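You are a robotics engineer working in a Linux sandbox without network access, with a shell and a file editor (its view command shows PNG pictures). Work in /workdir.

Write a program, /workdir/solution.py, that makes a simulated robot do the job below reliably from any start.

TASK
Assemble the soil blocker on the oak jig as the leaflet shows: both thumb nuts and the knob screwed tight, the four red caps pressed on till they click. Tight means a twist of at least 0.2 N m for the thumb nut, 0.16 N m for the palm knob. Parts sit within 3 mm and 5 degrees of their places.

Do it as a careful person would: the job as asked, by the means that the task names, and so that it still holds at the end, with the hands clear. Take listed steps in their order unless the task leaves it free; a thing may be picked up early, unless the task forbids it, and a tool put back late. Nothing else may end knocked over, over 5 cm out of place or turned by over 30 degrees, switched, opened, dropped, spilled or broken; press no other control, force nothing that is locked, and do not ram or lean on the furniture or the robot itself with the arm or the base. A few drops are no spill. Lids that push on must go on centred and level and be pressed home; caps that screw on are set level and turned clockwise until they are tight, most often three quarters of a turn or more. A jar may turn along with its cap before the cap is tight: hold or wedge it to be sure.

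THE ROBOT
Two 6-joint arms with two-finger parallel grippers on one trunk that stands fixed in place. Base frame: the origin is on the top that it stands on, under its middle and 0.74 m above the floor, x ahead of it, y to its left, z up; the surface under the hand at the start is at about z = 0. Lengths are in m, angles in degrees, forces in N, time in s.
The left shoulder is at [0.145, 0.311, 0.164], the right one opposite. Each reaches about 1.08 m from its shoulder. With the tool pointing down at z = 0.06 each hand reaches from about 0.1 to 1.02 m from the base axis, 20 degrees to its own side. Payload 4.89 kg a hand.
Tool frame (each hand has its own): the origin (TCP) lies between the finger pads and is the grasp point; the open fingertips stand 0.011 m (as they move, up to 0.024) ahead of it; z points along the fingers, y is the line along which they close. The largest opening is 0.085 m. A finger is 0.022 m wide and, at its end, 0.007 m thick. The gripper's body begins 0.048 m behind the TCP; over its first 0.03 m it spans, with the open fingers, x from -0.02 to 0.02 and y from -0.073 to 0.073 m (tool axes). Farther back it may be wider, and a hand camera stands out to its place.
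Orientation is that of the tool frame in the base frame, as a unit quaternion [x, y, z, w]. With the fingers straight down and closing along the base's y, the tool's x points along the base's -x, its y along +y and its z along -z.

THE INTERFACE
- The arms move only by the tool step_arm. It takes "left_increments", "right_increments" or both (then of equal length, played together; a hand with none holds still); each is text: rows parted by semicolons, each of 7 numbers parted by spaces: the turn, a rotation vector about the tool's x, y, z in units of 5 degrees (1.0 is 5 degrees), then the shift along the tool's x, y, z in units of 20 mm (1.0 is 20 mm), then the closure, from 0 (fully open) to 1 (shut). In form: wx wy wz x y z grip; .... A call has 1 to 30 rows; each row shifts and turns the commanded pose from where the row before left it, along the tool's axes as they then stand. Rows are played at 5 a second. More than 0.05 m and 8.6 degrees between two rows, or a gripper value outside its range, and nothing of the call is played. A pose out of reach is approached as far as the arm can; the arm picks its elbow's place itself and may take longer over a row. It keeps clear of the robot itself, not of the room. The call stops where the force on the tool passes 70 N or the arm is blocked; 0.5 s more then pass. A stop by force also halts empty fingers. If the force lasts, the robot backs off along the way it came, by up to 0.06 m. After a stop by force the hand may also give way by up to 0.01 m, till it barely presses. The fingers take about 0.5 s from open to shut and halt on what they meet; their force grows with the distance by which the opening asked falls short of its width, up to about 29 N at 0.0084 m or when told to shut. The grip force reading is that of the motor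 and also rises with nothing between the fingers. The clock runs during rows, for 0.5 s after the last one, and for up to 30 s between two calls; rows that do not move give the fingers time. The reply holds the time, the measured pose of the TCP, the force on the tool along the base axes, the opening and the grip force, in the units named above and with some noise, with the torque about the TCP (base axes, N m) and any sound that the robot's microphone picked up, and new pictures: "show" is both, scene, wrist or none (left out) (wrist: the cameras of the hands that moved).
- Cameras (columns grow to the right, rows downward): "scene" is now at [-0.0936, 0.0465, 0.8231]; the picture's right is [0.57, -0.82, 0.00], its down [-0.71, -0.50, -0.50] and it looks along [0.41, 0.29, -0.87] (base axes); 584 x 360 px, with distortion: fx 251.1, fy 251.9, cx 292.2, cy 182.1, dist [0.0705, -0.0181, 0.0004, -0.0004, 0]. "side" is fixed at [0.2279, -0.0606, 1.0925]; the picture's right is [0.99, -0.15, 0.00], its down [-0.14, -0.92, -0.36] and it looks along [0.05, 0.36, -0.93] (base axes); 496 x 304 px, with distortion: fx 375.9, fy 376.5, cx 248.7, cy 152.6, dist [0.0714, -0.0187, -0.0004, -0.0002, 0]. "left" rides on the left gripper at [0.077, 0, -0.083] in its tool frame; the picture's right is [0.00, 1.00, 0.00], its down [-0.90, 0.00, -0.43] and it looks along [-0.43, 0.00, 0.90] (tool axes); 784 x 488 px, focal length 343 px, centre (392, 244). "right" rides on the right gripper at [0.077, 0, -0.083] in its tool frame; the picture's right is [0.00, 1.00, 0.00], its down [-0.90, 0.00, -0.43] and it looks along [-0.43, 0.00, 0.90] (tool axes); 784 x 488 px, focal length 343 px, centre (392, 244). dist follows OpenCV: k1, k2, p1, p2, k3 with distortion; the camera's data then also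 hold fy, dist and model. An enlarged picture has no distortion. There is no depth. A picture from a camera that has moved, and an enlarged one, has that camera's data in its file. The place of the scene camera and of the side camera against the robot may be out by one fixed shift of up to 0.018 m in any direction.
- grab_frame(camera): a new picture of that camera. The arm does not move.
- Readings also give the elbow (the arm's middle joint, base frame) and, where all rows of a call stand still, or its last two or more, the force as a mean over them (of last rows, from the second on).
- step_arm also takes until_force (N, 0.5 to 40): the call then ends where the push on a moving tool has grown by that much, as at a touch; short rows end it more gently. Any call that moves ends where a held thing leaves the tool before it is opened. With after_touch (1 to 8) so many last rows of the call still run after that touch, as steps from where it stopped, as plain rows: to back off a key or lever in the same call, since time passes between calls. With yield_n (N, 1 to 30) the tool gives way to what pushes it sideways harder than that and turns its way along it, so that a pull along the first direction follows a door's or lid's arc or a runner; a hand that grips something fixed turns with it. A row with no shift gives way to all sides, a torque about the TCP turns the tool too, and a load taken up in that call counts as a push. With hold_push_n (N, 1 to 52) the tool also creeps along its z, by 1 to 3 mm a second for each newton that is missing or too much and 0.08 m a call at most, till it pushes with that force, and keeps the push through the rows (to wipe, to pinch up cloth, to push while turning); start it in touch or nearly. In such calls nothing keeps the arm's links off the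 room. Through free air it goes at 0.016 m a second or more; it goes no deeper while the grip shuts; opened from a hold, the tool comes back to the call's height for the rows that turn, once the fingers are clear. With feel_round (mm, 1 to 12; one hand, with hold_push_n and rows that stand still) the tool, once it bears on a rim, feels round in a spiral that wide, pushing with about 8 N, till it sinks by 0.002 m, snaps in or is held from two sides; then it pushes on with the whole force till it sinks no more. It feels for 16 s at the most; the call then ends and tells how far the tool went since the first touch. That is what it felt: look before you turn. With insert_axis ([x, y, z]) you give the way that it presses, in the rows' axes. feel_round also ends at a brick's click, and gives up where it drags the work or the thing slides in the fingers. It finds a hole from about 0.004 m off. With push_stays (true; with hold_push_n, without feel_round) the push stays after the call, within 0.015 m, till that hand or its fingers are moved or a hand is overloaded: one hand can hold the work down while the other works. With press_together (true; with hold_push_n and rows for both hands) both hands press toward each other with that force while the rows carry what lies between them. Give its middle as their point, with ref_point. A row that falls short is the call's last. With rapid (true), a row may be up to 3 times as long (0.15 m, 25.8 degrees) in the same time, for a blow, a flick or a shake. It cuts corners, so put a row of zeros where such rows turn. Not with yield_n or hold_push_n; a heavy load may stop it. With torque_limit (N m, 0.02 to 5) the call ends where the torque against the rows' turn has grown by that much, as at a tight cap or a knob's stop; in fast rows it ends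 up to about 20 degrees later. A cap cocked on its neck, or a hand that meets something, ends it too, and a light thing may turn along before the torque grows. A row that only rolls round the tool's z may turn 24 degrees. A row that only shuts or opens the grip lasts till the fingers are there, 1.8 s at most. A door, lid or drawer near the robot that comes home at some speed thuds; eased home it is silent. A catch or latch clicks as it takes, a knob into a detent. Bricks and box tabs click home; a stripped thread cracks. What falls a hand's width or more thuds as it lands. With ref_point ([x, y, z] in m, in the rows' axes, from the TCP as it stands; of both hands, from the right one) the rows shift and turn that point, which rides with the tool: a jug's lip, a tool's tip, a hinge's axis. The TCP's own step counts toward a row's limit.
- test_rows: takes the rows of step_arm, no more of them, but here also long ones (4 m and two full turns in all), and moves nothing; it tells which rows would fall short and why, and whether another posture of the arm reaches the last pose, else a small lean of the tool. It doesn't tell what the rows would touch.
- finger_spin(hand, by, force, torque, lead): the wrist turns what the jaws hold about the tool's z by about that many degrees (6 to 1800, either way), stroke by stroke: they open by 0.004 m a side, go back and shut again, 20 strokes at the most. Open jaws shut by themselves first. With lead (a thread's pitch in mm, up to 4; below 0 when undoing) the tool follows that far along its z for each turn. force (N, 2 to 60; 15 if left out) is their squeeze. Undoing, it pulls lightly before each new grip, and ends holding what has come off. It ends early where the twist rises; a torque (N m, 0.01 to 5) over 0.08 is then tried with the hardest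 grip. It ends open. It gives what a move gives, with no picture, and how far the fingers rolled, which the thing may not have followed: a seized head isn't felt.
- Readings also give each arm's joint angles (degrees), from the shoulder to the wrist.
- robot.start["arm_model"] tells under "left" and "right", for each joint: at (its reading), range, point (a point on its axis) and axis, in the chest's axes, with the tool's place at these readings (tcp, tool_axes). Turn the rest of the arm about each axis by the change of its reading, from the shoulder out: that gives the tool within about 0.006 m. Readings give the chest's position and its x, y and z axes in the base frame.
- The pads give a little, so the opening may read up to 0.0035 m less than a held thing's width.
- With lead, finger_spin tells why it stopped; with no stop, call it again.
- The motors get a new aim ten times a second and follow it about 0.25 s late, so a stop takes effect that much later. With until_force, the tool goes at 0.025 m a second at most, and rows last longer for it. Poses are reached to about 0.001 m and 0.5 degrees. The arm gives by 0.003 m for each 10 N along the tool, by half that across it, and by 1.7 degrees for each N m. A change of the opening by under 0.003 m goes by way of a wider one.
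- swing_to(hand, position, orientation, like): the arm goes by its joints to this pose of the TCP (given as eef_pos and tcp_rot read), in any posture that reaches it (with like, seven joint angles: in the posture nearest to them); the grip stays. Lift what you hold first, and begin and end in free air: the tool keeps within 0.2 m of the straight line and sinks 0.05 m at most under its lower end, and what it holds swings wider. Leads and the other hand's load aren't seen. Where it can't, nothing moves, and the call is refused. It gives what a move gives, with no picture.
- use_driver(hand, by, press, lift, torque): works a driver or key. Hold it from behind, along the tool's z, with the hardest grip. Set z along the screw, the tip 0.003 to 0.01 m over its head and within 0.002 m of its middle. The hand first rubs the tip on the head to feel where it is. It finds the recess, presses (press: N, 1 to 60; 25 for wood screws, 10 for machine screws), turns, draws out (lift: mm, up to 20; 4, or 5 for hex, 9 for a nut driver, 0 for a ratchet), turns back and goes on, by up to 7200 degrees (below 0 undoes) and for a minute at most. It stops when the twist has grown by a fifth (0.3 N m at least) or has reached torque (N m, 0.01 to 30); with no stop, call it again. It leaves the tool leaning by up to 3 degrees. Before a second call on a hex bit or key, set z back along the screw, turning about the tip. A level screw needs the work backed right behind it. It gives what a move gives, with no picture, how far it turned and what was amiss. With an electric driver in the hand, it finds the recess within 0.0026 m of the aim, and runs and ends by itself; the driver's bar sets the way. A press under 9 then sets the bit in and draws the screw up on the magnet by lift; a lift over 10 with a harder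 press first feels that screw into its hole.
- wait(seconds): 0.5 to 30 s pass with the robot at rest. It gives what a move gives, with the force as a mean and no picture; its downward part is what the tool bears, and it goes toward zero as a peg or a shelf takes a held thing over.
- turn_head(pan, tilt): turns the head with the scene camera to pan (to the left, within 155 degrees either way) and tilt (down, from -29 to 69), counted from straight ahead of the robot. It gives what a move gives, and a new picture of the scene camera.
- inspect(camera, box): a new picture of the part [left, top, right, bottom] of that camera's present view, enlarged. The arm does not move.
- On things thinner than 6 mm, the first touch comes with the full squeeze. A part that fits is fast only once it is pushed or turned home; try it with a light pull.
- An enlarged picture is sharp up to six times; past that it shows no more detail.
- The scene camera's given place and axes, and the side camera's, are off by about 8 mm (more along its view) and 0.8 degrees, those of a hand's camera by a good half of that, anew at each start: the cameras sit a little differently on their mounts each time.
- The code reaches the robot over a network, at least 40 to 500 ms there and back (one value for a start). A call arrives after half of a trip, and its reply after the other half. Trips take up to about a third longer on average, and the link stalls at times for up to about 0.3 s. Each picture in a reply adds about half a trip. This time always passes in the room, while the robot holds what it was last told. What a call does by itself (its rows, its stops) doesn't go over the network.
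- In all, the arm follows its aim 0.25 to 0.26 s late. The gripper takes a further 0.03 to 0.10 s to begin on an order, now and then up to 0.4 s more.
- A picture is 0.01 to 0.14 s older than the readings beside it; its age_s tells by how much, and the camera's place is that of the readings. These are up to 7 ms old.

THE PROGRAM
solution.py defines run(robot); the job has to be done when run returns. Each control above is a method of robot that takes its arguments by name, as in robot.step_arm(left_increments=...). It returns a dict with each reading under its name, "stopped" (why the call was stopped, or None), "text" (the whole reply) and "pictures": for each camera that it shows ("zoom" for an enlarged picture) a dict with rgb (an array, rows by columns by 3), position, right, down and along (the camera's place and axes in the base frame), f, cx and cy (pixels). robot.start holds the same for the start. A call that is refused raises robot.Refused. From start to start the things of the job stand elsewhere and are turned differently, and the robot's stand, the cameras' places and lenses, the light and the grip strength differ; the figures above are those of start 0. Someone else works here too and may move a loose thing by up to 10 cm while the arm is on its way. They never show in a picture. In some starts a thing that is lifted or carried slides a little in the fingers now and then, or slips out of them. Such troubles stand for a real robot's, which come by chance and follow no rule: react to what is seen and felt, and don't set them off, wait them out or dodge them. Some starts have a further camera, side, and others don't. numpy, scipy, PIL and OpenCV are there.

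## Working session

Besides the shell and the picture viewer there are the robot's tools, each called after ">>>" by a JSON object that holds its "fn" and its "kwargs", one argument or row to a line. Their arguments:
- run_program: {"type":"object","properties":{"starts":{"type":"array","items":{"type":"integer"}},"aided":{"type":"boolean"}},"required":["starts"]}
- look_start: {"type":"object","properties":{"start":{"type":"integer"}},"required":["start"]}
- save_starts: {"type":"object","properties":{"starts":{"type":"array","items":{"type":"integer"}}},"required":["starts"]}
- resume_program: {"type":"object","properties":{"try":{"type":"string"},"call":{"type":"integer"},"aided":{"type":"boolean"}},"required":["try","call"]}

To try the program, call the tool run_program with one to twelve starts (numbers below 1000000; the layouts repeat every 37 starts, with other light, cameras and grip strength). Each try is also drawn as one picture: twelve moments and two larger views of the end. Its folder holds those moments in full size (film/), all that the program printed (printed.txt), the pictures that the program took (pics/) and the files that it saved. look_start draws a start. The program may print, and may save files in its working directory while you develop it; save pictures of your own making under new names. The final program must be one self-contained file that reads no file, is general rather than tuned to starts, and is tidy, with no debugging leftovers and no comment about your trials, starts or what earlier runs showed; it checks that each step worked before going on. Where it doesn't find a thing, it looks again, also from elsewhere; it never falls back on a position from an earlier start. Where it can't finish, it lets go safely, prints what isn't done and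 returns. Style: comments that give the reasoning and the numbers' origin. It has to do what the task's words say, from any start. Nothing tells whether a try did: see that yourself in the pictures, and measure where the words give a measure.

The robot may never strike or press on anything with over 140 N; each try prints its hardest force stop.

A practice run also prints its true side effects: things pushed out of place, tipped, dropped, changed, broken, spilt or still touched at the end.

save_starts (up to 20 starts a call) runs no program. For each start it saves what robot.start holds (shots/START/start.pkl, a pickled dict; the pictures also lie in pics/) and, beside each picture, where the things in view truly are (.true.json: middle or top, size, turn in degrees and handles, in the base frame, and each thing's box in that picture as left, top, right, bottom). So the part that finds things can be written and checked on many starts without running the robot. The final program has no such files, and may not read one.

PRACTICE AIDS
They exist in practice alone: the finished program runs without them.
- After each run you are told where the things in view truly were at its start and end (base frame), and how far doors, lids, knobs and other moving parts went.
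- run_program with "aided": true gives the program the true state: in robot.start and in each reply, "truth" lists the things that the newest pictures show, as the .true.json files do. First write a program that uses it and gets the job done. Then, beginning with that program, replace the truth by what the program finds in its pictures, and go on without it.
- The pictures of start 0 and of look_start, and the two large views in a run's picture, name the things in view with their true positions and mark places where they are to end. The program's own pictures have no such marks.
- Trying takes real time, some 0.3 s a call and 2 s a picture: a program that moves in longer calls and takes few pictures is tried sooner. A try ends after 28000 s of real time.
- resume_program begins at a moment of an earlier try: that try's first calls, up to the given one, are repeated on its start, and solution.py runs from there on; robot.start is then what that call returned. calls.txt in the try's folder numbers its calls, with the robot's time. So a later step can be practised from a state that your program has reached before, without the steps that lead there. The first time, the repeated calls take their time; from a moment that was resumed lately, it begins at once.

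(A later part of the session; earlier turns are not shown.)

```bash
cd /workdir; cat src/f_hand.py src/g_parts.py src/h_plan.py
```

```text
# -------------------------------------------------------------------- hand
class Dropped(Exception):
    """The held part has left the fingers."""


class Setback(Exception):
    """One try at a step failed; another may still work."""


class Hand:
    """The left hand: moves to poses, feels, and takes calibrated pictures."""

    def __init__(self, robot):
        self.robot = robot
        self.mount = np.zeros(6)
        self.bias = np.zeros(3)  # where the camera's data put the TCP, less its reading
        self.load = None         # the held thing, with its pose in the tool frame
        self.clicked = False
        self.read(robot.start)
        self.aim = self.pose     # the commanded pose, which rows count from
        self.closure = 1 - min(self.width / FULL_OPEN, 1)

    def read(self, reply):
        self.pose = Pose(reply["left_eef_pos"] + self.bias,
                         Rot.from_quat(reply["left_tcp_rot"]).as_matrix())
        self.force = np.array(reply.get("left_mean force", reply["left_contact_force"]))
        self.moment = np.array(reply["left_moment"])
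        self.width = float(np.clip(reply["left_width"], 0, FULL_OPEN))
        self.stopped = reply["stopped"]
        self.clicked |= any(line.startswith("heard") and ("snap" in line or "click" in line)
                            for line in reply["text"].splitlines())

    def rows(self, path):
        """The text for (pose, closure) points, and the poses that it commands."""
        rows, aims = [], [self.aim]
        for pose, closure in path:
            # The robot rounds rows to 0.01 degrees and 0.1 mm. Rounding
            # here lets each row make up what the one before it lost.
            step = aims[-1].inv() @ pose
            turn = Rot.from_matrix(step.R).as_rotvec(degrees=True).round(2)
            shift = step.p.round(4)
            rows.append(" ".join(f"{v:.4f}" for v in (*turn / 5, *shift / 0.02, closure)))
            aims.append(aims[-1] @ Pose(shift, Rot.from_rotvec(turn, degrees=True).as_matrix()))
        return ";".join(rows), aims

    def play(self, path, still=0, **options):
        """Go through (pose, closure) points, one row each. False if stopped early."""
        path = list(path) + [path[-1]] * still
        while path:
            rows, aims = self.rows(path[:30])
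            least = max(self.width - 0.004, 0.003)  # without the part, the pads may still meet a rod
            self.read(self.robot.step_arm(left_increments=rows, **options))
            self.aim = self.command_left(aims) if self.stopped else aims[-1]
            self.closure = path[:30][-1][1]
            path = [] if self.stopped else path[30:]
            if self.load and (self.width < least or "left the tool" in (self.stopped or "")):
                self.load = None
                raise Dropped()
        return not self.stopped

    def command_left(self, poses):
        """A stop by torque leaves the command at the measured pose; any other
        leaves it on the path, as far as the tool got."""
        if "torque" in self.stopped:
            return self.pose
        fine = [between(a, b, t) for a, b in zip(poses, poses[1:]) for t in np.linspace(0, 1, 21)]
        return min(fine, key=lambda q: np.linalg.norm(q.p - self.pose.p)
                   + 0.1 * np.linalg.norm(turn_between(q.R, self.pose.R)))

    def reaches(self, goal):
        """Whether the robot itself says that it can come down to this pose."""
        above = goal.shifted(0.06 * UP)
        poses = line(self.aim, above, step=1.0, turn=120.0)[1:-1] + [above, goal]
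        rows, _ = self.rows([(pose, self.closure) for pose in poses])
        return "every row is in reach" in self.robot.test_rows(left_increments=rows)["text"]

    def move(self, goal, step=0.035):
        self.follow(line(self.aim, goal, step))

    def follow(self, poses):
        """Go through the poses in free air."""
        goal = poses[-1]
        self.play([(pose, self.closure) for pose in poses], still=1)
        # The joints stick by about 1 mm and 0.1 degrees; a larger gap means
        # that the command is no longer where it was thought to be.
        if (np.linalg.norm(self.pose.p - self.aim.p) > 0.003
                or np.linalg.norm(turn_between(self.pose.R, self.aim.R)) > 0.007):
            self.aim = self.pose
        if (np.linalg.norm(self.pose.p - goal.p) > 0.01
                or np.linalg.norm(turn_between(self.pose.R, goal.R)) > 0.05):
            raise Setback(f"the hand did not get to its goal ({self.stopped or 'out of reach'})")

    def settle(self, goal, within, tip=(0, 0, 0), length=0.0):
        """Go to the goal till a tool point, and all within `length` of it, is
        no more than `within` beside its place.

        The joints stick by about half a millimetre, anew after each move, and
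        keep that error on the way straight down. So the hand bobs until the
        error happens to be small, and takes only part of it for a lasting one.
        """
        self.move(goal, step=0.015)
        for _ in range(10):
            miss = goal.at(*tip) - self.pose.at(*tip)
            twist = turn_between(self.pose.R, goal.R)[2]
            if np.hypot(*miss[:2]) + length * abs(twist) < within:
                break
            aim = self.aim.shifted(0.4 * miss * [1, 1, 0])
            if length * abs(twist) > within / 2:
                aim = aim.turned(aim.at(*tip), spin(0.4 * twist))
            if np.linalg.norm(aim.p - goal.p) > 0.004:
                break  # something holds the hand; it is not to be forced
            self.play([(aim.shifted(0.004 * UP), self.closure), (aim, self.closure)])

    def feel(self, way, force, step=0.003):
        """Shift by `way` until the push grows by `force`. True if it did."""
        count = max(1, int(np.ceil(np.linalg.norm(way) / step)))
        poses = [self.aim.shifted(way * (k + 1) / count) for k in range(count)]
        return not self.play([(pose, self.closure) for pose in poses], until_force=force)

    def lower_to(self, height, force, step=0.003):
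        """Go straight down till the TCP is at this height or the push grows by `force`."""
        return self.feel(UP * (height - self.pose.p[2]), force, step)

    def open_to(self, width):
        self.load = None
        self.play([(self.aim, 1 - width / FULL_OPEN)])

    def shut(self):
        self.play([(self.aim, 1.0)], still=1)

    def look(self):
        picture = self.robot.grab_frame(camera="left")["pictures"]["left"]
        return View(picture, self.width, self.mount)

    def look_at(self, points):
        """An enlarged picture of these points, with 12 mm of room round them."""
        seen = (self.pose @ CAMERA @ mount_pose(self.mount)).inv().carry(points)
        depth = np.maximum(seen[:, 2:], 0.05)
        low, high = (PICTURE / 2 + FOCAL_LENGTH * (seen[:, :2] + room) / depth for room in (-0.012, 0.012))
        low, high = low.min(0).clip(0, PICTURE), high.max(0).clip(0, PICTURE)
        half = PICTURE / 2 * np.clip(((high - low) / PICTURE).max(), 1 / 6, 1)  # sharp up to 6 times
        if half[0] > 0.45 * PICTURE[0]:
            return self.look()
        middle = np.clip((low + high) / 2, half, PICTURE - half)
        box = [int(v) for v in (*(middle - half), *(middle + half))]
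        return View(self.robot.inspect(camera="left", box=box)["pictures"]["zoom"], self.width, self.mount)


# ------------------------------------------------------------------- parts
@dataclass(eq=False)
class Part:
    """How a kind of part is handled. Heights are of its foot over the bench, in m."""
    shape: Shape
    count: int
    rest: float               # on its stand
    gates: tuple              # where it meets the tips or the rim that it has to pass
    seat: float               # in the finished blocker
    width: float              # between the pads
    opening: float            # of the fingers, to go round it
    release: float            # of the fingers, to leave it among the rods
    spots: tuple              # where the pads may hold it, best first
    sink: float               # how far the pads reach below that spot
    lean: float               # of the tool against its axis, by choice
    play: float               # how true the hand is set for it: half of what its seat allows
    lies: tuple = ()          # tilts at which it can also rest (degrees); it is laid down at the first
    reversible: bool = False  # the same upside down
    thread: float = 0.0       # how far it screws down from where it first rests
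    pitch: float = 0.0
    turning: float = 0.0      # the tool's lean while it screws it down
    tight: float = 0.0        # the twist that the task asks for (N m)


RIM, STUD_TIP, ROD_TOP = 0.095, 0.125, 0.1995
# In the leaflet's order. A lean of 25 degrees has the camera looking straight
# down; 45 keeps the hand clear of the rod next to a nut. The guide bar is held
# off its middle so that the camera passes beyond the last rod.
PARTS = [
    Part(MOULD, 1, rest=0.0, gates=(0.066,), seat=0.020, width=0.054, opening=0.085, release=0.075,
         spots=((0, 0, 0.064),), sink=0.011, lean=10, play=0.001),
    Part(EJECTOR, 4, rest=0.006, gates=(RIM - 0.010,), seat=0.058, width=0.008, opening=0.036, release=0.026,
         spots=[(0, 0, z * MM) for z in range(123, 26, -12)], sink=0.014, lean=25, play=0.0007, lies=(98.7, 23)),
    Part(GUIDE_BAR, 1, rest=0.014, gates=(ROD_TOP, STUD_TIP), seat=0.105, width=0.024, opening=0.034,
         release=0.032, spots=((-PITCH * MM, 0, 0.005),), sink=0.0045, lean=0, play=0.0009, reversible=True),
    Part(NUT, 2, rest=0.008, gates=(STUD_TIP,), seat=0.115, width=0.025, opening=0.04, release=0.033,
         spots=((0, 0, 0.007), (0, 0, 0.013)), sink=0.005, lean=45, play=0.0004, lies=(90,), reversible=True,
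         thread=0.006, pitch=0.001, turning=80, tight=0.2),
    Part(SPRING, 4, rest=0.008, gates=(ROD_TOP,), seat=0.115, width=0.0143, opening=0.03, release=0.026,
         spots=((0, 0, 0.05), (0, 0, 0.033)), sink=0.014, lean=25, play=0.0006, lies=(90,), reversible=True),
    Part(PRESS_BAR, 1, rest=0.014, gates=(ROD_TOP,), seat=0.180, width=0.024, opening=0.034, release=0.034,
         spots=((0, 0, 0.005),), sink=0.0045, lean=10, play=0.0008),
    Part(CAP, 4, rest=0.008, gates=(ROD_TOP,), seat=0.191, width=0.0157, opening=0.03, release=0.023,
         spots=((0, 0, 0.007), (0, 0, 0.013)), sink=0.0045, lean=25, play=0.0004, lies=(90, 180)),
    Part(KNOB, 1, rest=0.0, gates=(0.202,), seat=0.190, width=0.0415, opening=0.06, release=0.052,
         spots=((0, 0, 0.036),), sink=0.009, lean=25, play=0.0004, lies=(90, 71, 180),
         thread=0.0077, pitch=0.00125, turning=25, tight=0.16),
]
PART = {part.shape: part for part in PARTS}


def lying(shape, tilt, floor):
    """The shape's pose when it rests on a level floor at this tilt."""
    pose = Pose([0, 0, 0], Rot.from_euler("x", tilt, degrees=True).as_matrix())
    return pose.at_height(floor - pose.carry(shape.corners)[:, 2].min())


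def twins(shape, pose, step=15, reversible=False):
    """The poses in which the shape is the same as at `pose`."""
    over = Pose(2 * shape.middle * UP, np.diag([1, -1, -1]))
    for pose in [pose, pose @ over][:1 + reversible]:
        first = 0.0
        if not shape.period:  # count from where its y is level, or along the base's y
            first = np.arctan2(pose.R[2, 1], pose.R[2, 0]) if 10 < pose.tilt < 170 else -pose.yaw
        for turn in np.radians(np.arange(0, 360, shape.period or step)):
            yield pose @ Pose([0, 0, 0], spin(first + turn))


def poses_about(point, part, bench):
    """The ways in which a part may rest that looks like a round lump at this point."""
    shape, poses = part.shape, []
    for tilt in (0, *part.lies):
        lie = lying(shape, tilt, 0)
        centre = lie.at(*shape.middle)
        if shape.size < 0.06 or tilt == 0 and shape is SPRING:
            for yaw in np.arange(0, 360 if tilt % 180 else shape.period or 1, 20):
                pose = Pose(point, spin(np.radians(yaw))) @ lie.shifted(-centre)
                poses.append(pose.at_height(max(pose.p[2], bench + lie.p[2])))
    return poses


def recognise(part, guesses, views, among, bench):
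    """The pose near one of the guesses at which the part fits the views best, and its quality."""
    shape = part.shape

    def trial(guess, slack, reach):
        pose, quality = fit(shape, guess, views, slack, reach, among=among)
        skin = pose.carry(shape.skin)
        solid = [other for other in among if other.shape not in (JIG, MOULD)]  # these are hollow
        if (np.isnan(quality) or skin[:, 2].min() < bench - 0.005
                or any((other.gap(skin) < -0.002).mean() > 0.2 for other in solid)):
            return pose, 0.0
        # A few edges fit by chance, so most of the part has to be in the pictures.
        return pose, quality * min(np.mean([view.shows(skin) for view in views]) / 0.7, 1)

    # A wide search would be caught by the bright streaks along an ejector's rod.
    reach = 0.002 if shape is EJECTOR else 0.008 if shape.size > 0.06 else 0.004
    pose, _ = max((trial(guess, (6, 6, 6, 10, 10, 10), reach) for guess in guesses), key=lambda f: f[1])
    rolls = np.radians((0, 10, -10, 20, -20) if shape is EJECTOR else (0,))
    pose, quality = max((trial(pose @ Pose([0, 0, 0], spin(roll)), (4, 4, 4, 5, 5, 5), min(reach, 0.004))
                         for roll in rolls), key=lambda f: f[1])
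    # A tilt that moves its far end by under 3.5 mm is more likely the fit's error.
    error = min((pose.tilt - tilt for tilt in (0, *part.lies, 180)), key=abs)
    if shape.size < 0.1 and abs(np.radians(error)) * shape.size < 0.0035:
        turn = Rot.from_rotvec(np.radians(error) * unit(np.cross(pose.R[:, 2], UP)))
        return trial(pose.turned(pose.at(*shape.middle), turn.as_matrix()), (3, 3, 3, 0, 0, 3), 0.004)
    return pose, quality


# ---------------------------------------------------------------- planning
SAG = 0.02   # room under a load, for it to slide in the fingers
WALL = 0.74  # behind the bench


def wrist_joints(tool, spare=0.0):
    """Middles of the wrist's housings, or None where the arm is within `spare`
    degrees of a place where it is not to go.

    The lengths are those of robot.start["arm_model"].
    """
    wrist = tool.at(0, 0, -0.242)
    x, y, _ = wrist - ARM_BASE
    heading = np.arctan2(y, x) + np.arcsin(0.134 / max(np.hypot(x, y), 0.134))
    left = spin(heading)[:, 1]
    across = np.cross(tool.R[:, 2], left)
    link = unit(across)
    roll = np.arctan2(np.cross(link, tool.R[:, 0]) @ tool.R[:, 2], -link @ tool.R[:, 0])
    joints = np.array([wrist, wrist - 0.1 * link, wrist - 0.1 * link + 0.127 * left])
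    # Past a heading of 51 degrees the shoulder's housing meets the blocker.
    # The last joint ends at 175 degrees, the arm at 0.82 m, and the wrist
    # loses a freedom where the tool points across the arm.
    arc = np.radians(spare) * 0.4
    allowed = (np.degrees(heading) < 48.5 - spare and np.degrees(abs(roll)) < 170 - spare
               and np.linalg.norm(across) > np.sin(np.radians(20 + spare))
               and np.linalg.norm(joints[2] - ARM_BASE) < 0.8 - arc and joints[:, 0].max() < WALL - 0.065 - arc)
    return joints if allowed else None


class Room:
    """What the hand has to stay clear of, as points on its surfaces."""

    def __init__(self, things, floor=-np.inf):
        points = np.vstack([thing.skin for thing in things])
        self.points = points[points[:, 2] > floor + 0.002]

    def lift(self, tool, opening, margin, floor, load=None):
        """How far the hand must rise from `tool` to be over the floor, and by
        `margin` over or beside all else. Where it need not, it can come
        straight down to that pose."""
        joints = wrist_joints(tool)
        if joints is None:
            return np.inf
        reach = np.maximum((0.06 + margin) ** 2 - cdist(self.points[:, :2], joints[:, :2], "sqeuclidean"), 0)
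        needs = [floor + 0.06 - joints[:, 2].min(),
                 (self.points[:, 2:] + np.sqrt(reach) - joints[:, 2])[reach > 0].max(initial=-1)]
        pieces = [(tool, piece) for piece in fingers(round(opening, 3)) + HAND_BODY]
        if load:
            pieces += [((tool @ load.pose).shifted(-SAG * UP), piece) for piece in load.shape.solids]
        for pose, piece in pieces:
            corners = pose.carry(piece.hull.points)
            low, high = corners.min(0) - margin, corners.max(0) + margin
            near = self.points[((self.points[:, :2] > low[:2]) & (self.points[:, :2] < high[:2])).all(1)]
            enters, leaves = piece.cut(pose.inv().carry(near), pose.R[2], margin)
            needs += [floor - corners[:, 2].min(), -enters[enters < leaves].min(initial=1)]
        return max(needs)

    def squeeze(self, tool, opening, floor, spare):
        """The cost of the nearness of things to the hand; infinite under 1 mm."""
        if wrist_joints(tool, spare) is None or self.lift(tool, opening, 0.001, floor) > 0:
            return np.inf
        return next((cost for margin, cost in ((0.005, 0), (0.003, 4))
                     if self.lift(tool, opening, margin, floor) <= 0), 12)

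    def route(self, stops, opening, floor, load):
        """Tool poses through the stops and over all things between; None if the arm can't."""
        poses = stops[:1] + [pose for a, b in zip(stops, stops[1:])
                             for pose in line(a, b.at_height(a.p[2]), step=0.025)]
        # The margin is half a row's step and more; it grows from what there is at the ends.
        from_end = cdist([pose.p[:2] for pose in poses], [stops[0].p[:2], stops[-1].p[:2]]).min(1)
        turned = cdist([angles(pose.R) for pose in poses], [angles(stops[0].R), angles(stops[-1].R)]).min(1)
        margins = np.minimum(0.003 + from_end / 2 + turned * MM, 0.015)
        needs = np.array([pose.p[2] + self.lift(pose, opening, margin, floor, load)
                          for pose, margin in zip(poses, margins)])
        if needs.max() > 0.5:
            return None
        # A part is carried no higher than it has to be, so that it cannot fall
        # far; the empty hand stays high. Either climbs 30 mm a row.
        needs = np.maximum(needs, (min if load else max)(stops[0].p[2], stops[-1].p[2]))
        apart = abs(np.subtract.outer(*[np.arange(len(poses))] * 2))
        heights = (needs - 0.03 * np.maximum(apart - 1, 0)).max(1)
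        poses = [pose.at_height(z) for pose, z in zip(poses, heights)]
        return line(stops[0], poses[0], step=0.025) + poses[1:] + line(poses[-1], stops[-1], step=0.025)


def grip_pose(spot, axes, width, sink):
    """Tool pose with `spot` between the pads, whose lowest corner is `sink` below it."""
    downward = unit(-axes[2] * [1, 0, 1])  # in the plane of the pads
    # At a lean the pads' corner goes under the spot; they are 22 mm wide.
    across = 0.011 * np.clip(2 * downward[0], -1, 1)
    sink -= (0.011 - abs(across)) * abs(downward[0])
    # Leaning more than 45 degrees, the corner has to go past it as well.
    forward = np.cross([0, -np.sign(downward[0]), 0], downward)
    past = 0.011 * np.clip((0.707 - downward[2]) / 0.45, 0, 1)
    return Pose(spot + axes @ (sink * downward + past * forward - [across, 0, fingertip(width)]), axes)


@dataclass
class Grip:
    tool: Pose  # where the hand shuts
    held: Pose  # the part in the tool frame, once the pads have squared it up
    spot: tuple
    opening: float
    kind: tuple  # grips of one kind hold the part alike


def alike(a, b):
    """Whether two grips bring the fingers down in about the same places."""
    return (np.linalg.norm(a.tool.p - b.tool.p) < 0.02 and abs(a.tool.R[:, 1] @ b.tool.R[:, 1]) > 0.9
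            and (a.opening, a.kind[-1]) == (b.opening, b.kind[-1]))


def cheapest(options, extra, possible):
    """Of (cost, option) pairs the best possible one, with its cost. The added cost
    extra(option) is slow to work out, and possible(option) takes a call to the
    robot, so they are asked only where it matters, and given up after 50 refusals."""
    best, least, refusals = None, np.inf, 0
    for cost, option in sorted(options, key=lambda pair: pair[0]):
        if cost >= least or refusals >= 50:
            break
        cost += extra(option)
        if cost < least:
            if possible(option):
                best, least = option, cost
            else:
                refusals += 1
    return best, least


def awkwardness(axes, most_lean=62):
    """The cost of a tool's attitude. Past these leans its camera or its body
    is lower than the fingertips."""
    yaw, roll, lean = angles(axes)
    if abs(roll) > 32 or not -48 < lean < most_lean:
        return np.inf
    return 0.1 * abs(yaw) + 1.5 * abs(roll) + 0.5 * max(abs(lean) - 45, 0)


def choose_seat(part, held, seats, things, floor, reaches, spare=1):
    """The best of the seats and their twins for a part held like this, and its cost."""
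    room = Room(things)
    options = [(awkwardness(twin.R @ held.R.T, most_lean=95), twin)
               for seat in seats for twin in twins(part.shape, seat, step=10)]
    return cheapest(options, lambda seat: room.squeeze(seat @ held.inv(), part.release, floor, spare),
                    lambda seat: reaches(seat @ held.inv()))


def grips(part, thing, floor, firm):
    """The ways to take hold of the thing, each with its cost."""
    leans = {part.lean, part.lean + 10, *range(-135, 136, 15)}
    # A bar that lies close by the mould needs the knuckles rolled away from it,
    # and an ejector's round rod can be held askew to its square plate.
    rolls = range(-12, 13, 3) if part.shape.period == 180 else (0,)
    skews = range(0, 90, 15) if part.shape is EJECTOR else (0,)
    # Next to something else the fingers open less. To move the part
    # to a better place, they may also stop just above the spot.
    narrow = part.width + 0.005
    manners = [(0, part.opening, part.sink), (15, narrow, part.sink), (35, narrow, 0.003),
               (60, narrow, -min(0.003, part.width / 5))][:3 if firm else 4]
    for twin in twins(part.shape, thing.pose, reversible=part.reversible):
        for (rank, spot), lean, roll, skew in itertools.product(enumerate(part.spots), leans, rolls, skews):
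            axes, point = twin.R @ down(skew, lean), twin.at(*spot)
            turn = Rot.from_rotvec(np.radians(roll) * twin.R[:, 0]).as_matrix()
            overhang = np.linalg.norm((point - thing.middle)[:2])  # its weight twists it in the pads
            cost = (awkwardness(turn @ axes) + 0.5 * abs(lean - part.lean) + 15 * bool(rank) + 10 * bool(skew)
                    + 500 * overhang)
            # The lower fingertip stays just over what the thing rests on.
            depth = point[2] - floor - 0.0007 - abs((turn @ axes)[2, 1]) * (part.width / 2 + 0.008)
            for extra, opening, sink in manners if cost < np.inf and depth > -0.003 else ():
                tool = grip_pose(point, axes, part.width, min(sink, depth))
                yield cost + extra, Grip(tool.turned(point, turn), tool.inv() @ twin, spot, opening,
                                         (rank, lean, skew, sink))


def choose_grip(part, thing, seats, things, bench, reaches, failed=(), firm=True):
    """The best grip from which the thing can go to one of the seats, unlike the failed ones."""
    floor = max(thing.corners[:, 2].min(), bench)
    others = [other for other in things if other is not thing]
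    room, onward = Room(things, floor), {}
    options = [(cost + 50 * sum(alike(grip, other) for other in failed), grip)
               for cost, grip in grips(part, thing, floor, firm)]

    def trouble(grip):
        if grip.kind in onward and onward[grip.kind][0] is None:
            return np.inf
        cost = room.squeeze(grip.tool, grip.opening, floor, spare=2)
        if cost < np.inf and grip.kind not in onward:
            onward[grip.kind] = choose_seat(part, grip.held, seats, others, bench, reaches, spare=4)
        if cost == np.inf or onward[grip.kind][0] is None:
            return np.inf
        seat, later = onward[grip.kind]
        return cost + later + 0.04 * abs(angles(seat.R @ grip.held.R.T) - angles(grip.tool.R))[0]

    return cheapest(options, trouble, lambda grip: reaches(grip.tool))[0]


def vantage(point, distance, yaw, lean):
    """Tool pose that has the point just above the picture's middle, clear of the fingers."""
    axes = down(yaw, lean)
    return Pose(point - axes @ CAMERA.at(0, -0.05 * distance, distance), axes)
```

```bash
cd /workdir; sed -n 1,330p src/i_job.py
```

```text
# --------------------------------------------------------------------- job
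# TCP place, yaw and lean. They cover the bench, from angles that differ enough
# to calibrate the camera's mount, with the fingertips over the ejectors' rods.
SURVEY = [((0.545, 0.50, 0.24), 0, 25), ((0.38, 0.47, 0.22), 0, 15), ((0.40, 0.44, 0.24), 80, 0),
          ((0.40, 0.42, 0.24), 165, -10), ((0.46, 0.27, 0.26), 90, 15), ((0.52, 0.24, 0.26), 0, 25),
          ((0.28, 0.15, 0.20), 0, 10), ((0.30, 0.17, 0.22), -90, 10), ((0.40, 0.36, 0.24), -90, 5)]
# Yaw and lean for looks at one place from several sides, best first.
SIDES = [(0, 25), (-80, 0), (80, 0), (0, -10), (0, 55), (-80, 45), (60, 45), (-40, 25), (40, 25)]
MIDWAY = Pose([0.42, 0.28, 0.3], down(0))  # where the wrist is free to turn either way
HEADROOM = 0.048  # kept over the bench on the way; the parts' stands and pegs are lower
NUDGES = [(0, 0), (0, 0), (1, 0), (-1, 0), (0, 1), (0, -1), (1.5, 1.5), (-1.5, -1.5), (1.5, -1.5), (-1.5, 1.5)]


class Stuck(Exception):
    """Trying again would not help."""


class Job:
    def __init__(self, robot):
        self.robot, self.hand = robot, Hand(robot)
        self.bench, self.jig, self.backdrop = 0.0, None, None
        self.stands = []
        self.loose = {part: [] for part in PARTS}
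        self.fitted = {part: [] for part in PARTS}
        self.done = {part: 0 for part in PARTS}
        self.spare = None      # where the mould stood: a free place on the bench
        self.last_seen = None  # where a part was when it went missing
        self.failed = []       # grips that did not work on the present part

    def things(self, but=None):
        known = itertools.chain([EASEL, self.jig], *self.fitted.values(), *self.loose.values())
        return [thing for thing in known if thing and thing is not but]

    def obstacles(self, but=None):
        return self.things(but) + self.stands

    # ---- going about

    def travel(self, goal, by=()):
        """Go to the goal over all things, if possible by way of the given poses."""
        hand, room = self.hand, Room(self.obstacles())
        floor = self.bench + HEADROOM - SAG * bool(hand.load)
        for way in (by, [], [MIDWAY]):
            poses = room.route([hand.aim, *way, goal], hand.width, floor, hand.load)
            if poses:
                return hand.follow(poses)
        raise Setback("there is no clear way for the arm")

    def carry_to(self, goal):
        """Take a part round the jig's end and along its far side, rather than over the blocker."""
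        jig, corner = self.jig.pose, -0.17
        start, end = jig.inv().carry(np.array([self.hand.aim.p, goal.p]))[:, 0]
        stops = [corner, end] if start < corner else [end]
        self.travel(goal, [goal.shifted(jig.R @ [along - end, -0.085, 0]) for along in stops])

    def stand_to_look(self, pose):
        """Go to the pose, or as far over it as things require. False if the arm can't."""
        rise = max(Room(self.things()).lift(pose, self.hand.width, 0.015, self.bench + HEADROOM), 0)
        if rise > 0.15 or wrist_joints(pose, spare=2) is None or not self.hand.reaches(pose.shifted(rise * UP)):
            return False
        self.travel(pose.shifted(rise * UP))
        return True

    def looks_at(self, point, distance, count, take):
        """Pictures of a place from `count` sides, each made by take()."""
        views = []
        for side in SIDES:
            if len(views) < count and self.stand_to_look(vantage(point, distance, *side)):
                views.append(take())
        return views

    # ---- finding things

    def survey(self):
        """Calibrate the camera, and find the bench's height, the jig and the parts."""
        hand, views, offsets = self.hand, [], []
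        # The right arm cannot reach the jig; it moves 0.29 m out of the left one's way.
        self.robot.step_arm(right_increments=";".join(["0 0 0 0.5 -2 0 0"] * 7))
        for place, yaw, lean in SURVEY:
            hand.move(Pose(place, down(yaw, lean)))
            views.append(hand.look())
            offsets.append(views[-1].tool.p - hand.pose.p)
        hand.mount, specks = calibrate_mount(views)
        hand.bias = np.mean(offsets, axis=0)
        hand.aim, hand.pose = hand.aim.shifted(hand.bias), hand.pose.shifted(hand.bias)
        for view in views:
            view.set_mount(hand.mount)
        # The bench is the level that most specks lie on.
        heights = specks[:, 2]
        level = max(heights, key=lambda z: (abs(heights - z) < 0.001).sum())
        self.bench = np.median(heights[abs(heights - level) < 0.002])
        for more in ([], *SIDES[1:3]):
            if more and self.stand_to_look(vantage(np.array([0.3, 0.4, 0]), 0.4, *more)):
                views.append(hand.look())
            found = self.spot(JIG, [lying(JIG, 0, self.bench)], views, BENCH, 1, level=True)
            if found:
                break
        else:
            raise Setback("the jig was not found")
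        self.jig = found[0]
        self.jig.pose = Pose([*self.jig.pose.p[:2], self.bench],
                             spin(np.pi / 2 + wrap(self.jig.pose.yaw - np.pi / 2, np.pi)))
        self.take_stock(views, BENCH)
        self.backdrop = Backdrop(views, self.things(), self.bench)
        self.place_stands()

    def place_stands(self):
        """The stands look like the bench, but the parts on them tell where they are."""
        middle = {shape: np.mean([thing.pose.p for thing in self.loose[part]], axis=0)
                  for shape, part in PART.items() if not self.missing(part)}
        places = []
        if CAP in middle and SPRING in middle:
            along = middle[SPRING] - middle[CAP]
            places.append((TRAY, middle[CAP], np.arctan2(along[1], along[0])))
        if EJECTOR in middle:
            places.append((RACK, middle[EJECTOR], self.loose[PART[EJECTOR]][0].pose.yaw))
        if GUIDE_BAR in middle and PRESS_BAR in middle:
            places.append((TRESTLE, (middle[GUIDE_BAR] + middle[PRESS_BAR]) / 2,
                           self.loose[PART[GUIDE_BAR]][0].pose.yaw))
        self.stands = [Thing(shape, Pose(p, spin(yaw)).at_height(self.bench)) for shape, p, yaw in places]

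    def spot(self, shape, lies, views, area, count, level):
        """Up to `count` things of this shape in the views, where no known thing is."""
        slack = (4, 4, 3, 0, 0, 4) if level else (4, 4, 5, 5, 5, 5)
        known, found = self.things(), []

        def free(thing):
            return all((other.gap(thing.skin) < 0.001).mean() < 0.3 for other in known + found)

        guesses = [pose for lie in lies for _, pose in scan(shape, lie, views, area, count + 9)
                   if free(Thing(shape, pose))]
        fits = [fit(shape, pose, views, slack, among=known) for pose in guesses]
        for pose, _ in sorted((f for f in fits if f[1] > SEEN), key=lambda f: -f[1]):
            if len(found) < count and free(Thing(shape, pose)):
                found.append(Thing(shape, pose))
        return found

    def missing(self, part):
        return part.count - len(self.fitted[part]) - len(self.loose[part])

    def take_stock(self, views, area):
        """Forget the parts that have gone from the area, and look for missing ones on their stands."""
        def gone(thing):
            inside = all(low < at < high for at, (low, high) in zip(thing.middle, area))
            return inside and fit(thing.shape, thing.pose, views, (2, 2, 2, 1, 1, 2),
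                                  among=self.things(but=thing))[1] < 0.7 * thing.sure

        for things in self.loose.values():
            things[:] = [thing for thing in things if not gone(thing)]
        for part in PARTS:
            if self.missing(part):
                lie = lying(part.shape, 0, self.bench + part.rest)
                self.loose[part] += self.spot(part.shape, [lie], views, area, self.missing(part), level=True)

    def examine(self, part, thing, lump=None, earlier=()):
        """Fix all six freedoms of a thing from close by, and make it the next to be
        taken. False if it is not there. With a lump, its pose is not known yet."""
        shape, hand, loose = part.shape, self.hand, self.loose[part]
        loose[:] = [thing] + [other for other in loose if other is not thing]
        frame = thing.corners if lump is None else lump.mean(0) + shape.size * block(1.5, 1.5, -0.7, 0.7)
        large = shape.size > 0.06
        views = self.looks_at(thing.middle, 0.16 + shape.size / 3, 5 if large else 3, lambda: hand.look_at(frame))
        guesses, among = [thing.pose], self.things(but=thing)
        if lump is not None:
            guesses += poses_about(lump.mean(0), part, self.bench)
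            views += [view for view in earlier if large and view.shows(lump).mean() > 0.7]
            if views and shape is EJECTOR:
                guesses += Streaks(views).ejectors(lump, self.bench)
            elif views and large:
                lies = [lying(shape, tilt, 0) for tilt in (0, *part.lies)]
                guesses += self.backdrop.fill(lump, shape, lies, views, among)
        thing.pose, quality = recognise(part, guesses, views, among, self.bench) if views else (None, 0)
        thing.sure = np.clip(0.65 * quality, FAINT, SEEN)
        if quality < 1.5 * FAINT:
            loose.remove(thing)
        return thing in loose

    def find(self, part, views, area):
        """Whether one more such part is found in these views of the area."""
        shape, before = part.shape, list(self.loose[part])
        self.take_stock(views, area)
        if any(self.examine(part, thing) for thing in list(self.loose[part]) if thing not in before):
            return True
        # The views carve out a lump about twice as large as the part.
        volume = 2 * sum(piece.hull.volume for piece in shape.solids) / VOXEL ** 3
        lumps = sorted(self.backdrop.lumps(views, self.things()), key=lambda lump: abs(np.log(len(lump) / volume)))
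        for lump in lumps[:3]:
            # Till more is known, the hand keeps clear of it as if it stood upright.
            upright = Pose([*lump.mean(0)[:2], max(lump[:, 2].min() - 0.01, self.bench)])
            if self.examine(part, Thing(shape, upright), lump, views):
                return True
        # What lies on or before the blocker stands out from no plain wood; its edges may show it.
        floors = [0, 0.008, 0.015, 0.02]
        if area is not BENCH and self.jig.gap(self.last_seen[None] * [1, 1, 0])[0] < 0.08:
            floors += [RIM if self.fitted[PART[MOULD]] else 0.066]
            floors += [PART[bar].seat + 0.01 for bar in (GUIDE_BAR, PRESS_BAR) if self.fitted[PART[bar]]]
        lies = [lying(shape, tilt, self.bench + floor) for tilt in (0, *part.lies) for floor in floors]
        return any(self.examine(part, thing) for thing in self.spot(shape, lies, views, area, 3, level=False))

    def search(self, part):
        """Look for a missing part: round where it was last, then over the whole bench."""
        hand, views = self.hand, []
        if self.last_seen is not None:
            area = [(max(low, at - 0.17), min(high, at + 0.17)) for at, (low, high) in zip(self.last_seen, BENCH)]
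            views += self.looks_at(np.r_[np.mean(area, axis=1), self.bench], 0.33, 4, hand.look)
            found, self.last_seen = views and self.find(part, views, area), None
            if found:
                return
        for turn in (0, -40):  # the second round looks behind what hid it in the first
            views = views[:4] + [hand.look() for place, yaw, lean in SURVEY
                                 if self.stand_to_look(Pose(place, down(yaw + turn, lean)))]
            if self.find(part, views, BENCH) or self.loose[part]:
                return
        raise Stuck(f"a {part.shape.name} is nowhere to be seen")

    # ---- taking hold

    def goals(self, part, thing, seat):
        """Lists of poses that a thing could go to next, best first: its seat, or the
        spare place, upright or lying so that the next grip gets it further."""
        onward = [seat]
        yield onward
        for tilt in (0, *part.lies[:1]):
            there = [Thing(part.shape, pose) for pose in self.spare_seats(part, tilt, thing)]
            poses = [laid.pose for laid in there if choose_grip(
                part, laid, onward, self.obstacles(but=thing) + [laid], self.bench, self.hand.reaches)]
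            yield poses
            onward = onward + poses

    def take(self, part, seat):
        """Pick up a loose part so that it can go to the seat."""
        for _ in range(6):
            if not self.loose[part] or self.last_seen is not None:
                self.search(part)
            thing = self.loose[part][0]
            for seats in self.goals(part, thing, seat):
                grip = seats and choose_grip(part, thing, seats, self.obstacles(), self.bench,
                                             self.hand.reaches, self.failed, firm=seat in seats)
                if grip:
                    break
            else:  # taking the others first may make room, and a new look may help
                self.loose[part].append(self.loose[part].pop(0))
                if len(self.loose[part]) == 1:
                    self.lose(part, thing)
                raise Setback("it lies where the hand cannot take it")
            if self.close_in(part, thing, grip) and self.pick(part, thing, grip):
                if seat in seats:
                    return grip
                self.set_down(part, seats)
        raise Setback("it could not be brought into the hand")

    def close_in(self, part, thing, grip):
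        """Hover over the grip and look again. False if the grip has to be planned anew."""
        hand = self.hand
        hand.open_to(grip.opening)
        self.travel(grip.tool.shifted(max(0.035, 0.35 * part.shape.size) * UP))
        pose, quality = fit(part.shape, thing.pose, [hand.look_at(thing.corners)],
                            (4, 4, 0.1, 0.3, 0.3, 4), among=self.things(but=thing))
        if not quality > thing.sure:
            self.lose(part, thing)
            return False
        change = pose @ thing.pose.inv()
        moved = np.linalg.norm(change.carry(thing.corners) - thing.corners, axis=1).max()
        thing.pose, grip.tool = pose, change @ grip.tool
        return moved < 0.002

    def lose(self, part, thing):
        self.loose[part].remove(thing)
        self.last_seen = thing.middle

    def pick(self, part, thing, grip):
        """Grip and lift the thing. False if it slid and was put back."""
        hand = self.hand
        hand.settle(grip.tool.shifted((part.sink + 0.014) * UP), within=0.0008)
        hand.lower_to(grip.tool.p[2], force=5)
        if hand.pose.p[2] < grip.tool.p[2] + max(0.002, grip.kind[-1] - 0.002):
            hand.shut()
        # The pads give, so the opening reads up to 3.5 mm under the part's width.
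        if not -0.0035 < hand.width - part.width < 0.002:
            hand.open_to(grip.opening)
            hand.move(hand.aim.shifted(0.04 * UP), step=0.015)
            self.failed.append(grip)
            self.lose(part, thing)
            raise Setback("the fingers did not get round it")
        self.loose[part].remove(thing)
        # The pads centre the part; along them it stays where it was.
        spot = grip.held.at(*grip.spot)
        miss = hand.pose.R.T @ (grip.tool.at(*spot) - hand.pose.at(*spot))
        grip.held = grip.held.shifted(miss * [1, 0, 1])
        hand.load = Thing(part.shape, grip.held)
        if part.shape is MOULD and self.spare is None:
            self.spare = Pose(thing.pose.p, spin(thing.pose.yaw)).at_height(0)
        hand.move(hand.aim.shifted(0.03 * UP), step=0.012)
        if self.still_held(part, grip):
            return True
        hand.lower_to(grip.tool.p[2], force=3)
        self.failed.append(grip)
        self.put_by(part, thing)
        return False

    def still_held(self, part, grip):
        """See how the part sits in the fingers now. False if it has to be gripped anew."""
        hand, load = self.hand, self.hand.load
        view = hand.look_at(hand.pose.carry(load.corners))
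        pivot = grip.held.at(*grip.spot)
        # Between flat pads it can slide along them, swing about their normal and
        # spin. One picture shows a small slide's depth or a small part's swing poorly.
        swings = (0, 7, -7, 15, -15) if load.shape.size > 0.1 else (0,)
        slides = [slide for slide in (0, 0.007, 0.013, 0.019, 0.026) if slide < load.shape.size / 2]

        def refit(slide, swing):
            held = grip.held.turned(pivot, Rot.from_euler("y", swing, degrees=True).as_matrix())
            pose = (view.tool @ held).shifted(-slide * UP)
            return fit(load.shape, pose, [view], (2, 0.3, 2 if slide else 0.1, 0.3, 3 if swings[1:] else 0.1, 3),
                       frame=Pose(pose.at(*grip.spot), pose.R))

        pose, quality = refit(0, 0)
        if not quality > 0.85:
            tries = [refit(*change) for change in itertools.product(slides, swings)]
            pose, quality = max([(pose, quality + 0.12)] + tries, key=lambda f: np.nan_to_num(f[1]))
        if quality < FAINT + 0.12:
            return False
        load.pose = view.tool.inv() @ pose
        return (np.linalg.norm(load.pose.at(*grip.spot) - pivot) < max(0.004, 0.9 * part.sink)
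                and np.degrees(np.linalg.norm(turn_between(load.pose.R, grip.held.R))) < 6)

    # ---- putting down

    def spare_seats(self, part, tilt, but=None):
        """The ways to lay a part at this tilt on or by the spare place, clear of all else."""
```

```bash
cd /workdir; sed -n 331,630p src/i_job.py
```

```text
        if self.spare is None:
            return []
        # The pads are wider than a cap: when it is laid on its side, their corners touch first.
        lie = lying(part.shape, tilt, self.bench + 0.009 * (part.shape is CAP and tilt > 0))
        lie = lie.shifted(-lie.at(*part.shape.middle) * [1, 1, 0])
        obstacles, seats = self.obstacles(but), []
        for yaw in np.radians(np.arange(0, 360 if tilt else part.shape.period or 1, 45)):
            for shift in itertools.product((0, 0.07, -0.07), (0, 0.03, -0.03), (0,)):
                pose = self.spare @ Pose(shift, spin(yaw)) @ lie
                skin = pose.carry(part.shape.skin)
                beyond = skin[(abs(self.spare.inv().carry(skin)[:, :2]) > (0.14, 0.035)).any(1)]
                if self.backdrop.plain_under(beyond) and all(other.gap(skin).min() > 0.006 for other in obstacles):
                    seats.append(pose)
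                    break
        return seats

    def set_down(self, part, seats):
        """Put the held part on the bench by touch and let go of it there."""
        hand = self.hand
        load = hand.load
        seat, _ = choose_seat(part, load.pose, seats, self.obstacles(), self.bench, hand.reaches)
        if seat is None:  # as it hangs, in line with the spare place
            hanging = hand.aim @ load.pose
            turn = wrap(self.spare.yaw - hanging.yaw, np.pi) * (part.shape.period == 180)
            seat = Pose(self.spare.p, spin(turn) @ hanging.R) @ Pose(-part.shape.middle)
            seat = seat.shifted((self.bench - seat.carry(load.shape.corners)[:, 2].min()) * UP)
        tool = seat @ load.pose.inv()
        self.travel(tool.shifted(HEADROOM * UP))
        hand.lower_to(tool.p[2] - 0.005, force=3)
        self.put_by(part, Thing(part.shape, hand.pose @ load.pose))

    def put_by(self, part, thing):
        """Let go of a thing on the bench, and see how it has come to rest."""
        middle = thing.middle
        self.leave(part)
        if not self.examine(part, thing):
            self.last_seen = middle

    def leave(self, part):
        hand = self.hand
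        hand.open_to(part.release)
        hand.move(hand.aim.shifted(0.03 * UP), step=0.012)

    def insert(self, part, grip, seat):
        """Carry the held part to its seat and lower it till it rests there."""
        hand = self.hand
        resting = seat.p[2] + part.thread
        gates = [self.bench + gate + 0.004 for gate in part.gates]
        twin, _ = choose_seat(part, hand.load.pose, [seat], self.things(), self.bench, hand.reaches)
        if twin is None:
            raise Setback("the hand cannot bring it to its seat")
        self.carry_to(twin.at_height(gates[0] + SAG) @ hand.load.pose.inv())
        for nudge in NUDGES:
            if not self.still_held(part, grip):
                raise Setback("it has slid in the fingers")
            held = hand.load.pose
            try:
                if self.thread_on(part, twin.shifted(np.r_[nudge, 0] * MM), gates, resting):
                    return Thing(part.shape, (hand.pose @ held).at_height(resting))
            except Dropped:  # from here it may well fall onto its seat, which is checked next
                return Thing(part.shape, twin.at_height(resting))
            hand.move(hand.aim.shifted((gates[0] + 0.006 - hand.pose.at(*held.p)[2]) * UP), step=0.01)
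        raise Setback("it does not go onto its seat")

    def thread_on(self, part, aim, gates, resting):
        """Lower the held part past the gates. False if it is caught on the way."""
        hand, held = self.hand, self.hand.load.pose
        length = part.shape.size / 2 if part.shape.period == 180 else 0.0
        for gate, below in zip(gates, gates[1:] + [resting - 0.006]):
            hand.settle(aim.at_height(gate) @ held.inv(), part.play, held.p, length)
            if hand.lower_to((aim.at_height(below) @ held.inv()).p[2], force=4,
                             step=0.0015 if part.thread else 0.003):
                # What is caught at a gate stops at least 4 mm too high.
                return (hand.pose.at(*held.p)[2] < min(resting + 0.004, (resting + gates[-1] - 0.004) / 2)
                        or part.shape is CAP and hand.clicked)
        return part.shape is CAP and hand.clicked

    # ---- the assembly

    def measure(self, shape, pose, slack, but=None):
        """The pose of something on the jig, seen from above it; None if it is not there."""
        thing = Thing(shape, pose)
        over = vantage(self.jig.pose.at(0, 0, 0.12), 0.26, *SIDES[0])
        for stand in [over] + [vantage(thing.middle, 0.2 + shape.size / 3, *side) for side in SIDES[:3]]:
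            if np.linalg.norm(stand.p - self.hand.aim.p) < 0.001 or self.stand_to_look(stand):
                among = [] if shape is ROD else self.things(but)
                found, quality = fit(shape, pose, [self.hand.look_at(thing.corners)], slack, among=among)
                if quality > SEEN:
                    return found
        return None

    def remeasure(self, thing):
        """Follow a fitted part's play on the jig. False if it cannot be seen there."""
        level = Pose(thing.pose.p, spin(thing.pose.yaw))
        pose = self.measure(thing.shape, level, (2, 2, 0.3, 0, 0, 2), but=thing)
        thing.pose = pose.at_height(level.p[2]) if pose else level
        return pose is not None

    def rod(self, k):
        """Where the tip of the k-th rod is; the rods have 1 to 2 mm of play."""
        ejector = self.fitted[PART[EJECTOR]][k]
        pose = self.measure(ROD, ejector.pose, (2, 2, 0.3, 0, 0, 0))
        if pose:
            ejector.pose = Pose([*pose.p[:2], ejector.pose.p[2]], ejector.pose.R)
        return ejector.pose.p

    def seat(self, part, k):
        """Where the k-th part of this kind belongs, measured on what it goes onto."""
        shape, height = part.shape, self.bench + part.seat
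        if shape is MOULD:
            return self.jig.pose.at_height(height)
        if shape in (SPRING, CAP):
            return Pose(self.rod(k)).at_height(height)
        if shape is PRESS_BAR:
            tips = np.array([self.rod(i) for i in range(4)])
            along = CELLS @ tips
            return Pose(tips.mean(0), spin(np.arctan2(along[1], along[0]))).at_height(height)
        base = self.fitted[PART[PRESS_BAR if shape is KNOB else MOULD]][0]
        self.remeasure(base)
        frame = Pose(base.pose.p, spin(self.jig.pose.yaw + wrap(base.pose.yaw - self.jig.pose.yaw, np.pi)))
        along = {EJECTOR: CELLS, NUT: (STUD, -STUD)}.get(shape, (0,))[k] * MM
        return Pose(frame.at(along, 0, 0), frame.R).at_height(height)

    def fit_part(self, part, k):
        """Bring the k-th part of this kind onto its seat and let go of it."""
        hand = self.hand
        seat = self.seat(part, k)
        grip = self.take(part, seat)
        hand.clicked = False
        self.fitted[part].append(self.insert(part, grip, seat))
        if part.shape is CAP and hand.load and not hand.clicked:
            hand.feel(-0.008 * UP, force=12, step=0.001)  # the fingers hold it up to 17 N
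        self.leave(part)

    def press_home(self, cap):
        """Press on a cap with the shut fingertips till it clicks or is all the way down."""
        hand = self.hand
        hand.shut()
        top = cap.pose.at(0, 0, 0.015)
        tool = Pose(top + fingertip(0) * UP, down(0))
        tool = next((t for t in (grip_pose(top, down(yaw, lean), 0, 0) for lean in (0, 15, 30) for yaw in (-90, 0))
                     if wrist_joints(t) is not None), tool)
        self.travel(tool.shifted(0.02 * UP))
        hand.lower_to(tool.p[2] - 0.008, force=25, step=0.002)
        home = hand.clicked or hand.pose.p[2] < tool.p[2] + 0.0015
        hand.move(hand.aim.shifted(0.03 * UP), step=0.012)
        if not home:
            raise Setback("it does not click")

    def strokes(self, part, thing):
        """The lean, and the first and last yaw, of the widest turning stroke
        that the rods leave room for."""
        room = Room(self.things(but=thing))
        point = thing.pose.at_height(self.bench + part.seat).at(*part.spots[0])

        def tool(yaw, lean):
            return grip_pose(point, down(yaw, lean), part.width, part.sink)

        for margin, lean in itertools.product((0.002, 0.001), (part.turning, part.turning + 10)):
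            yaws = np.arange(-90, 61, 3)
            free = [wrist_joints(tool(yaw, lean), spare=0.5) is not None
                    and room.lift(tool(yaw, lean), part.release, margin, 0) <= 0 for yaw in yaws]
            arcs = [yaws[list(run)] for clear, run in itertools.groupby(range(len(yaws)), free.__getitem__) if clear]
            arc = list(max(arcs, key=len, default=[]))
            for end in (0, -1):
                while arc and not self.hand.reaches(tool(arc[end], lean)):
                    del arc[end]
            # The nut has eight flats, and only they give the pads enough hold:
            # a stroke of over 45 degrees always meets a pair.
            if arc and arc[-1] - arc[0] > 47:
                return lean, arc[-1], arc[0]
        raise Setback("there is no room to turn it")

    def tighten(self, part, thing):
        """Screw the part down stroke by stroke, till the wrist feels that it is tight."""
        hand = self.hand
        lean, first, last = self.strokes(part, thing)
        centre, seat = thing.pose.p.copy(), self.bench + part.seat
        ajar = 1 - part.release / FULL_OPEN

        def tool(yaw):
            point = centre + part.spots[0] - part.pitch * (first - yaw) / 360 * UP
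            return grip_pose(point, down(yaw, lean), part.width, part.sink)

        def arc(end, step, closure):
            start = angles(hand.aim.R)[0]
            yaws = np.linspace(start, end, int(np.ceil(abs(end - start) / step)) + 1)[1:]
            return [(tool(yaw), closure) for yaw in yaws]

        def twist():
            return hand.moment[2] + np.cross(hand.pose.p - centre, hand.force)[2]

        def recentre():
            # The stud's push on the pads shows where the true axis is: the arm gives 0.15 mm a newton.
            normal = hand.pose.R[:, 1]
            centre[:2] += 0.00007 * (hand.force @ normal) * normal[:2]

        hand.open_to(part.release)
        middle = tool((first + last) / 2)
        self.travel(middle.shifted((part.sink + 0.02) * UP))
        if hand.lower_to(middle.p[2], force=5):
            hand.move(hand.aim.shifted(0.03 * UP), step=0.012)
            raise Setback("the fingers did not get round it")
        peaks, tight = [0.0], False
        while not tight and len(peaks) < (part.thread / part.pitch + 4) * 360 / (first - last) + 8:
            hand.play([(hand.aim, ajar)] + arc(first, 8, ajar))
            hand.shut()
            if abs(hand.width - part.width) > 0.004:
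                break
            recentre()
            running = peaks[-1] < 0.6 * part.tight
            if running and hand.play(arc(last, 7, 1.0), still=2, torque_limit=0.8 * part.tight):
                twists = [twist()]
            else:  # once it rises the twist is read at rest, every 3 degrees
                twists = [0.0]
                for row in arc(last, 3, 1.0):
                    hand.play([row], still=2)
                    twists.append(twist())
                    if twists[-1] > 1.5 * part.tight:
                        break
            peaks.append(max(twists))
            # A reading errs by 0.02 N m. Where the pads slip at little over what
            # is asked, it takes more strokes to be sure of having passed it.
            tight = any(sum(peak > share * part.tight for peak in peaks) >= count
                        for count, share in ((2, 1.35), (4, 1.2), (8, 1.1)))
            recentre()
            centre[2] = max(seat, centre[2] - part.pitch * (first - angles(hand.aim.R)[0]) / 360)
        self.leave(part)
        thing.pose = Pose(centre, thing.pose.R)
        if not tight:
            raise Setback("it does not get tight")

    def step(self, part, k):
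        """One part, from its stand to fast on the blocker."""
        hand, fitted = self.hand, self.fitted[part]
        if len(fitted) == k:
            self.fit_part(part, k)
        thing = fitted[k]
        if part.shape is EJECTOR:
            there = self.measure(ROD, thing.pose, (2, 2, 0.3, 0, 0, 0))
        else:
            there = self.remeasure(thing)
        if not there:
            self.last_seen = fitted.pop().middle
            raise Setback("it is not on its seat")
        if part.thread:
            self.tighten(part, thing)
        if part.shape is CAP and not hand.clicked:
            self.press_home(thing)

    def attempt(self, part, k):
        """One try at a step; after a setback the hand is left empty and clear."""
        hand = self.hand
        try:
            try:
                self.step(part, k)
                return True
            except Setback as setback:
                print(f"{part.shape.name} {k + 1}: {setback}")
                if hand.load:
                    self.set_down(part, self.spare_seats(part, 0))
        except Dropped:
            print(f"{part.shape.name} {k + 1}: it slipped from the fingers")
            if len(self.fitted[part]) == k:
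                self.last_seen = hand.pose.p
            self.leave(part)
        return False

    def assemble(self):
        self.survey()
        for part in PARTS:
            for k in range(self.done[part], part.count):
                self.failed = []
                if not any(self.attempt(part, k) for _ in range(8)):
                    raise Stuck(f"eight tries at {part.shape.name} {k + 1} have failed")
                self.done[part] += 1

    def stand_clear(self):
        """Lower whatever is still held till it rests on something, let go and rise."""
        hand = self.hand
        if hand.load:
            load, hand.load = hand.load, None
            hand.feel((self.bench - 0.005 - hand.pose.carry(load.corners)[:, 2].min()) * UP, force=3)
        hand.open_to(min(hand.width + 0.01, FULL_OPEN))
        hand.play([(pose, hand.closure) for pose in line(hand.aim, hand.aim.at_height(0.34), step=0.015)])


def run(robot):
    job = Job(robot)
    try:
        job.assemble()
    except (Stuck, Setback, robot.Refused) as reason:
        print(f"stopped: {reason}")
    finally:
        job.stand_clear()
        for part in PARTS:
            if job.done[part] < part.count:
                print(f"not done: {part.count - job.done[part]} x {part.shape.name}")
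```

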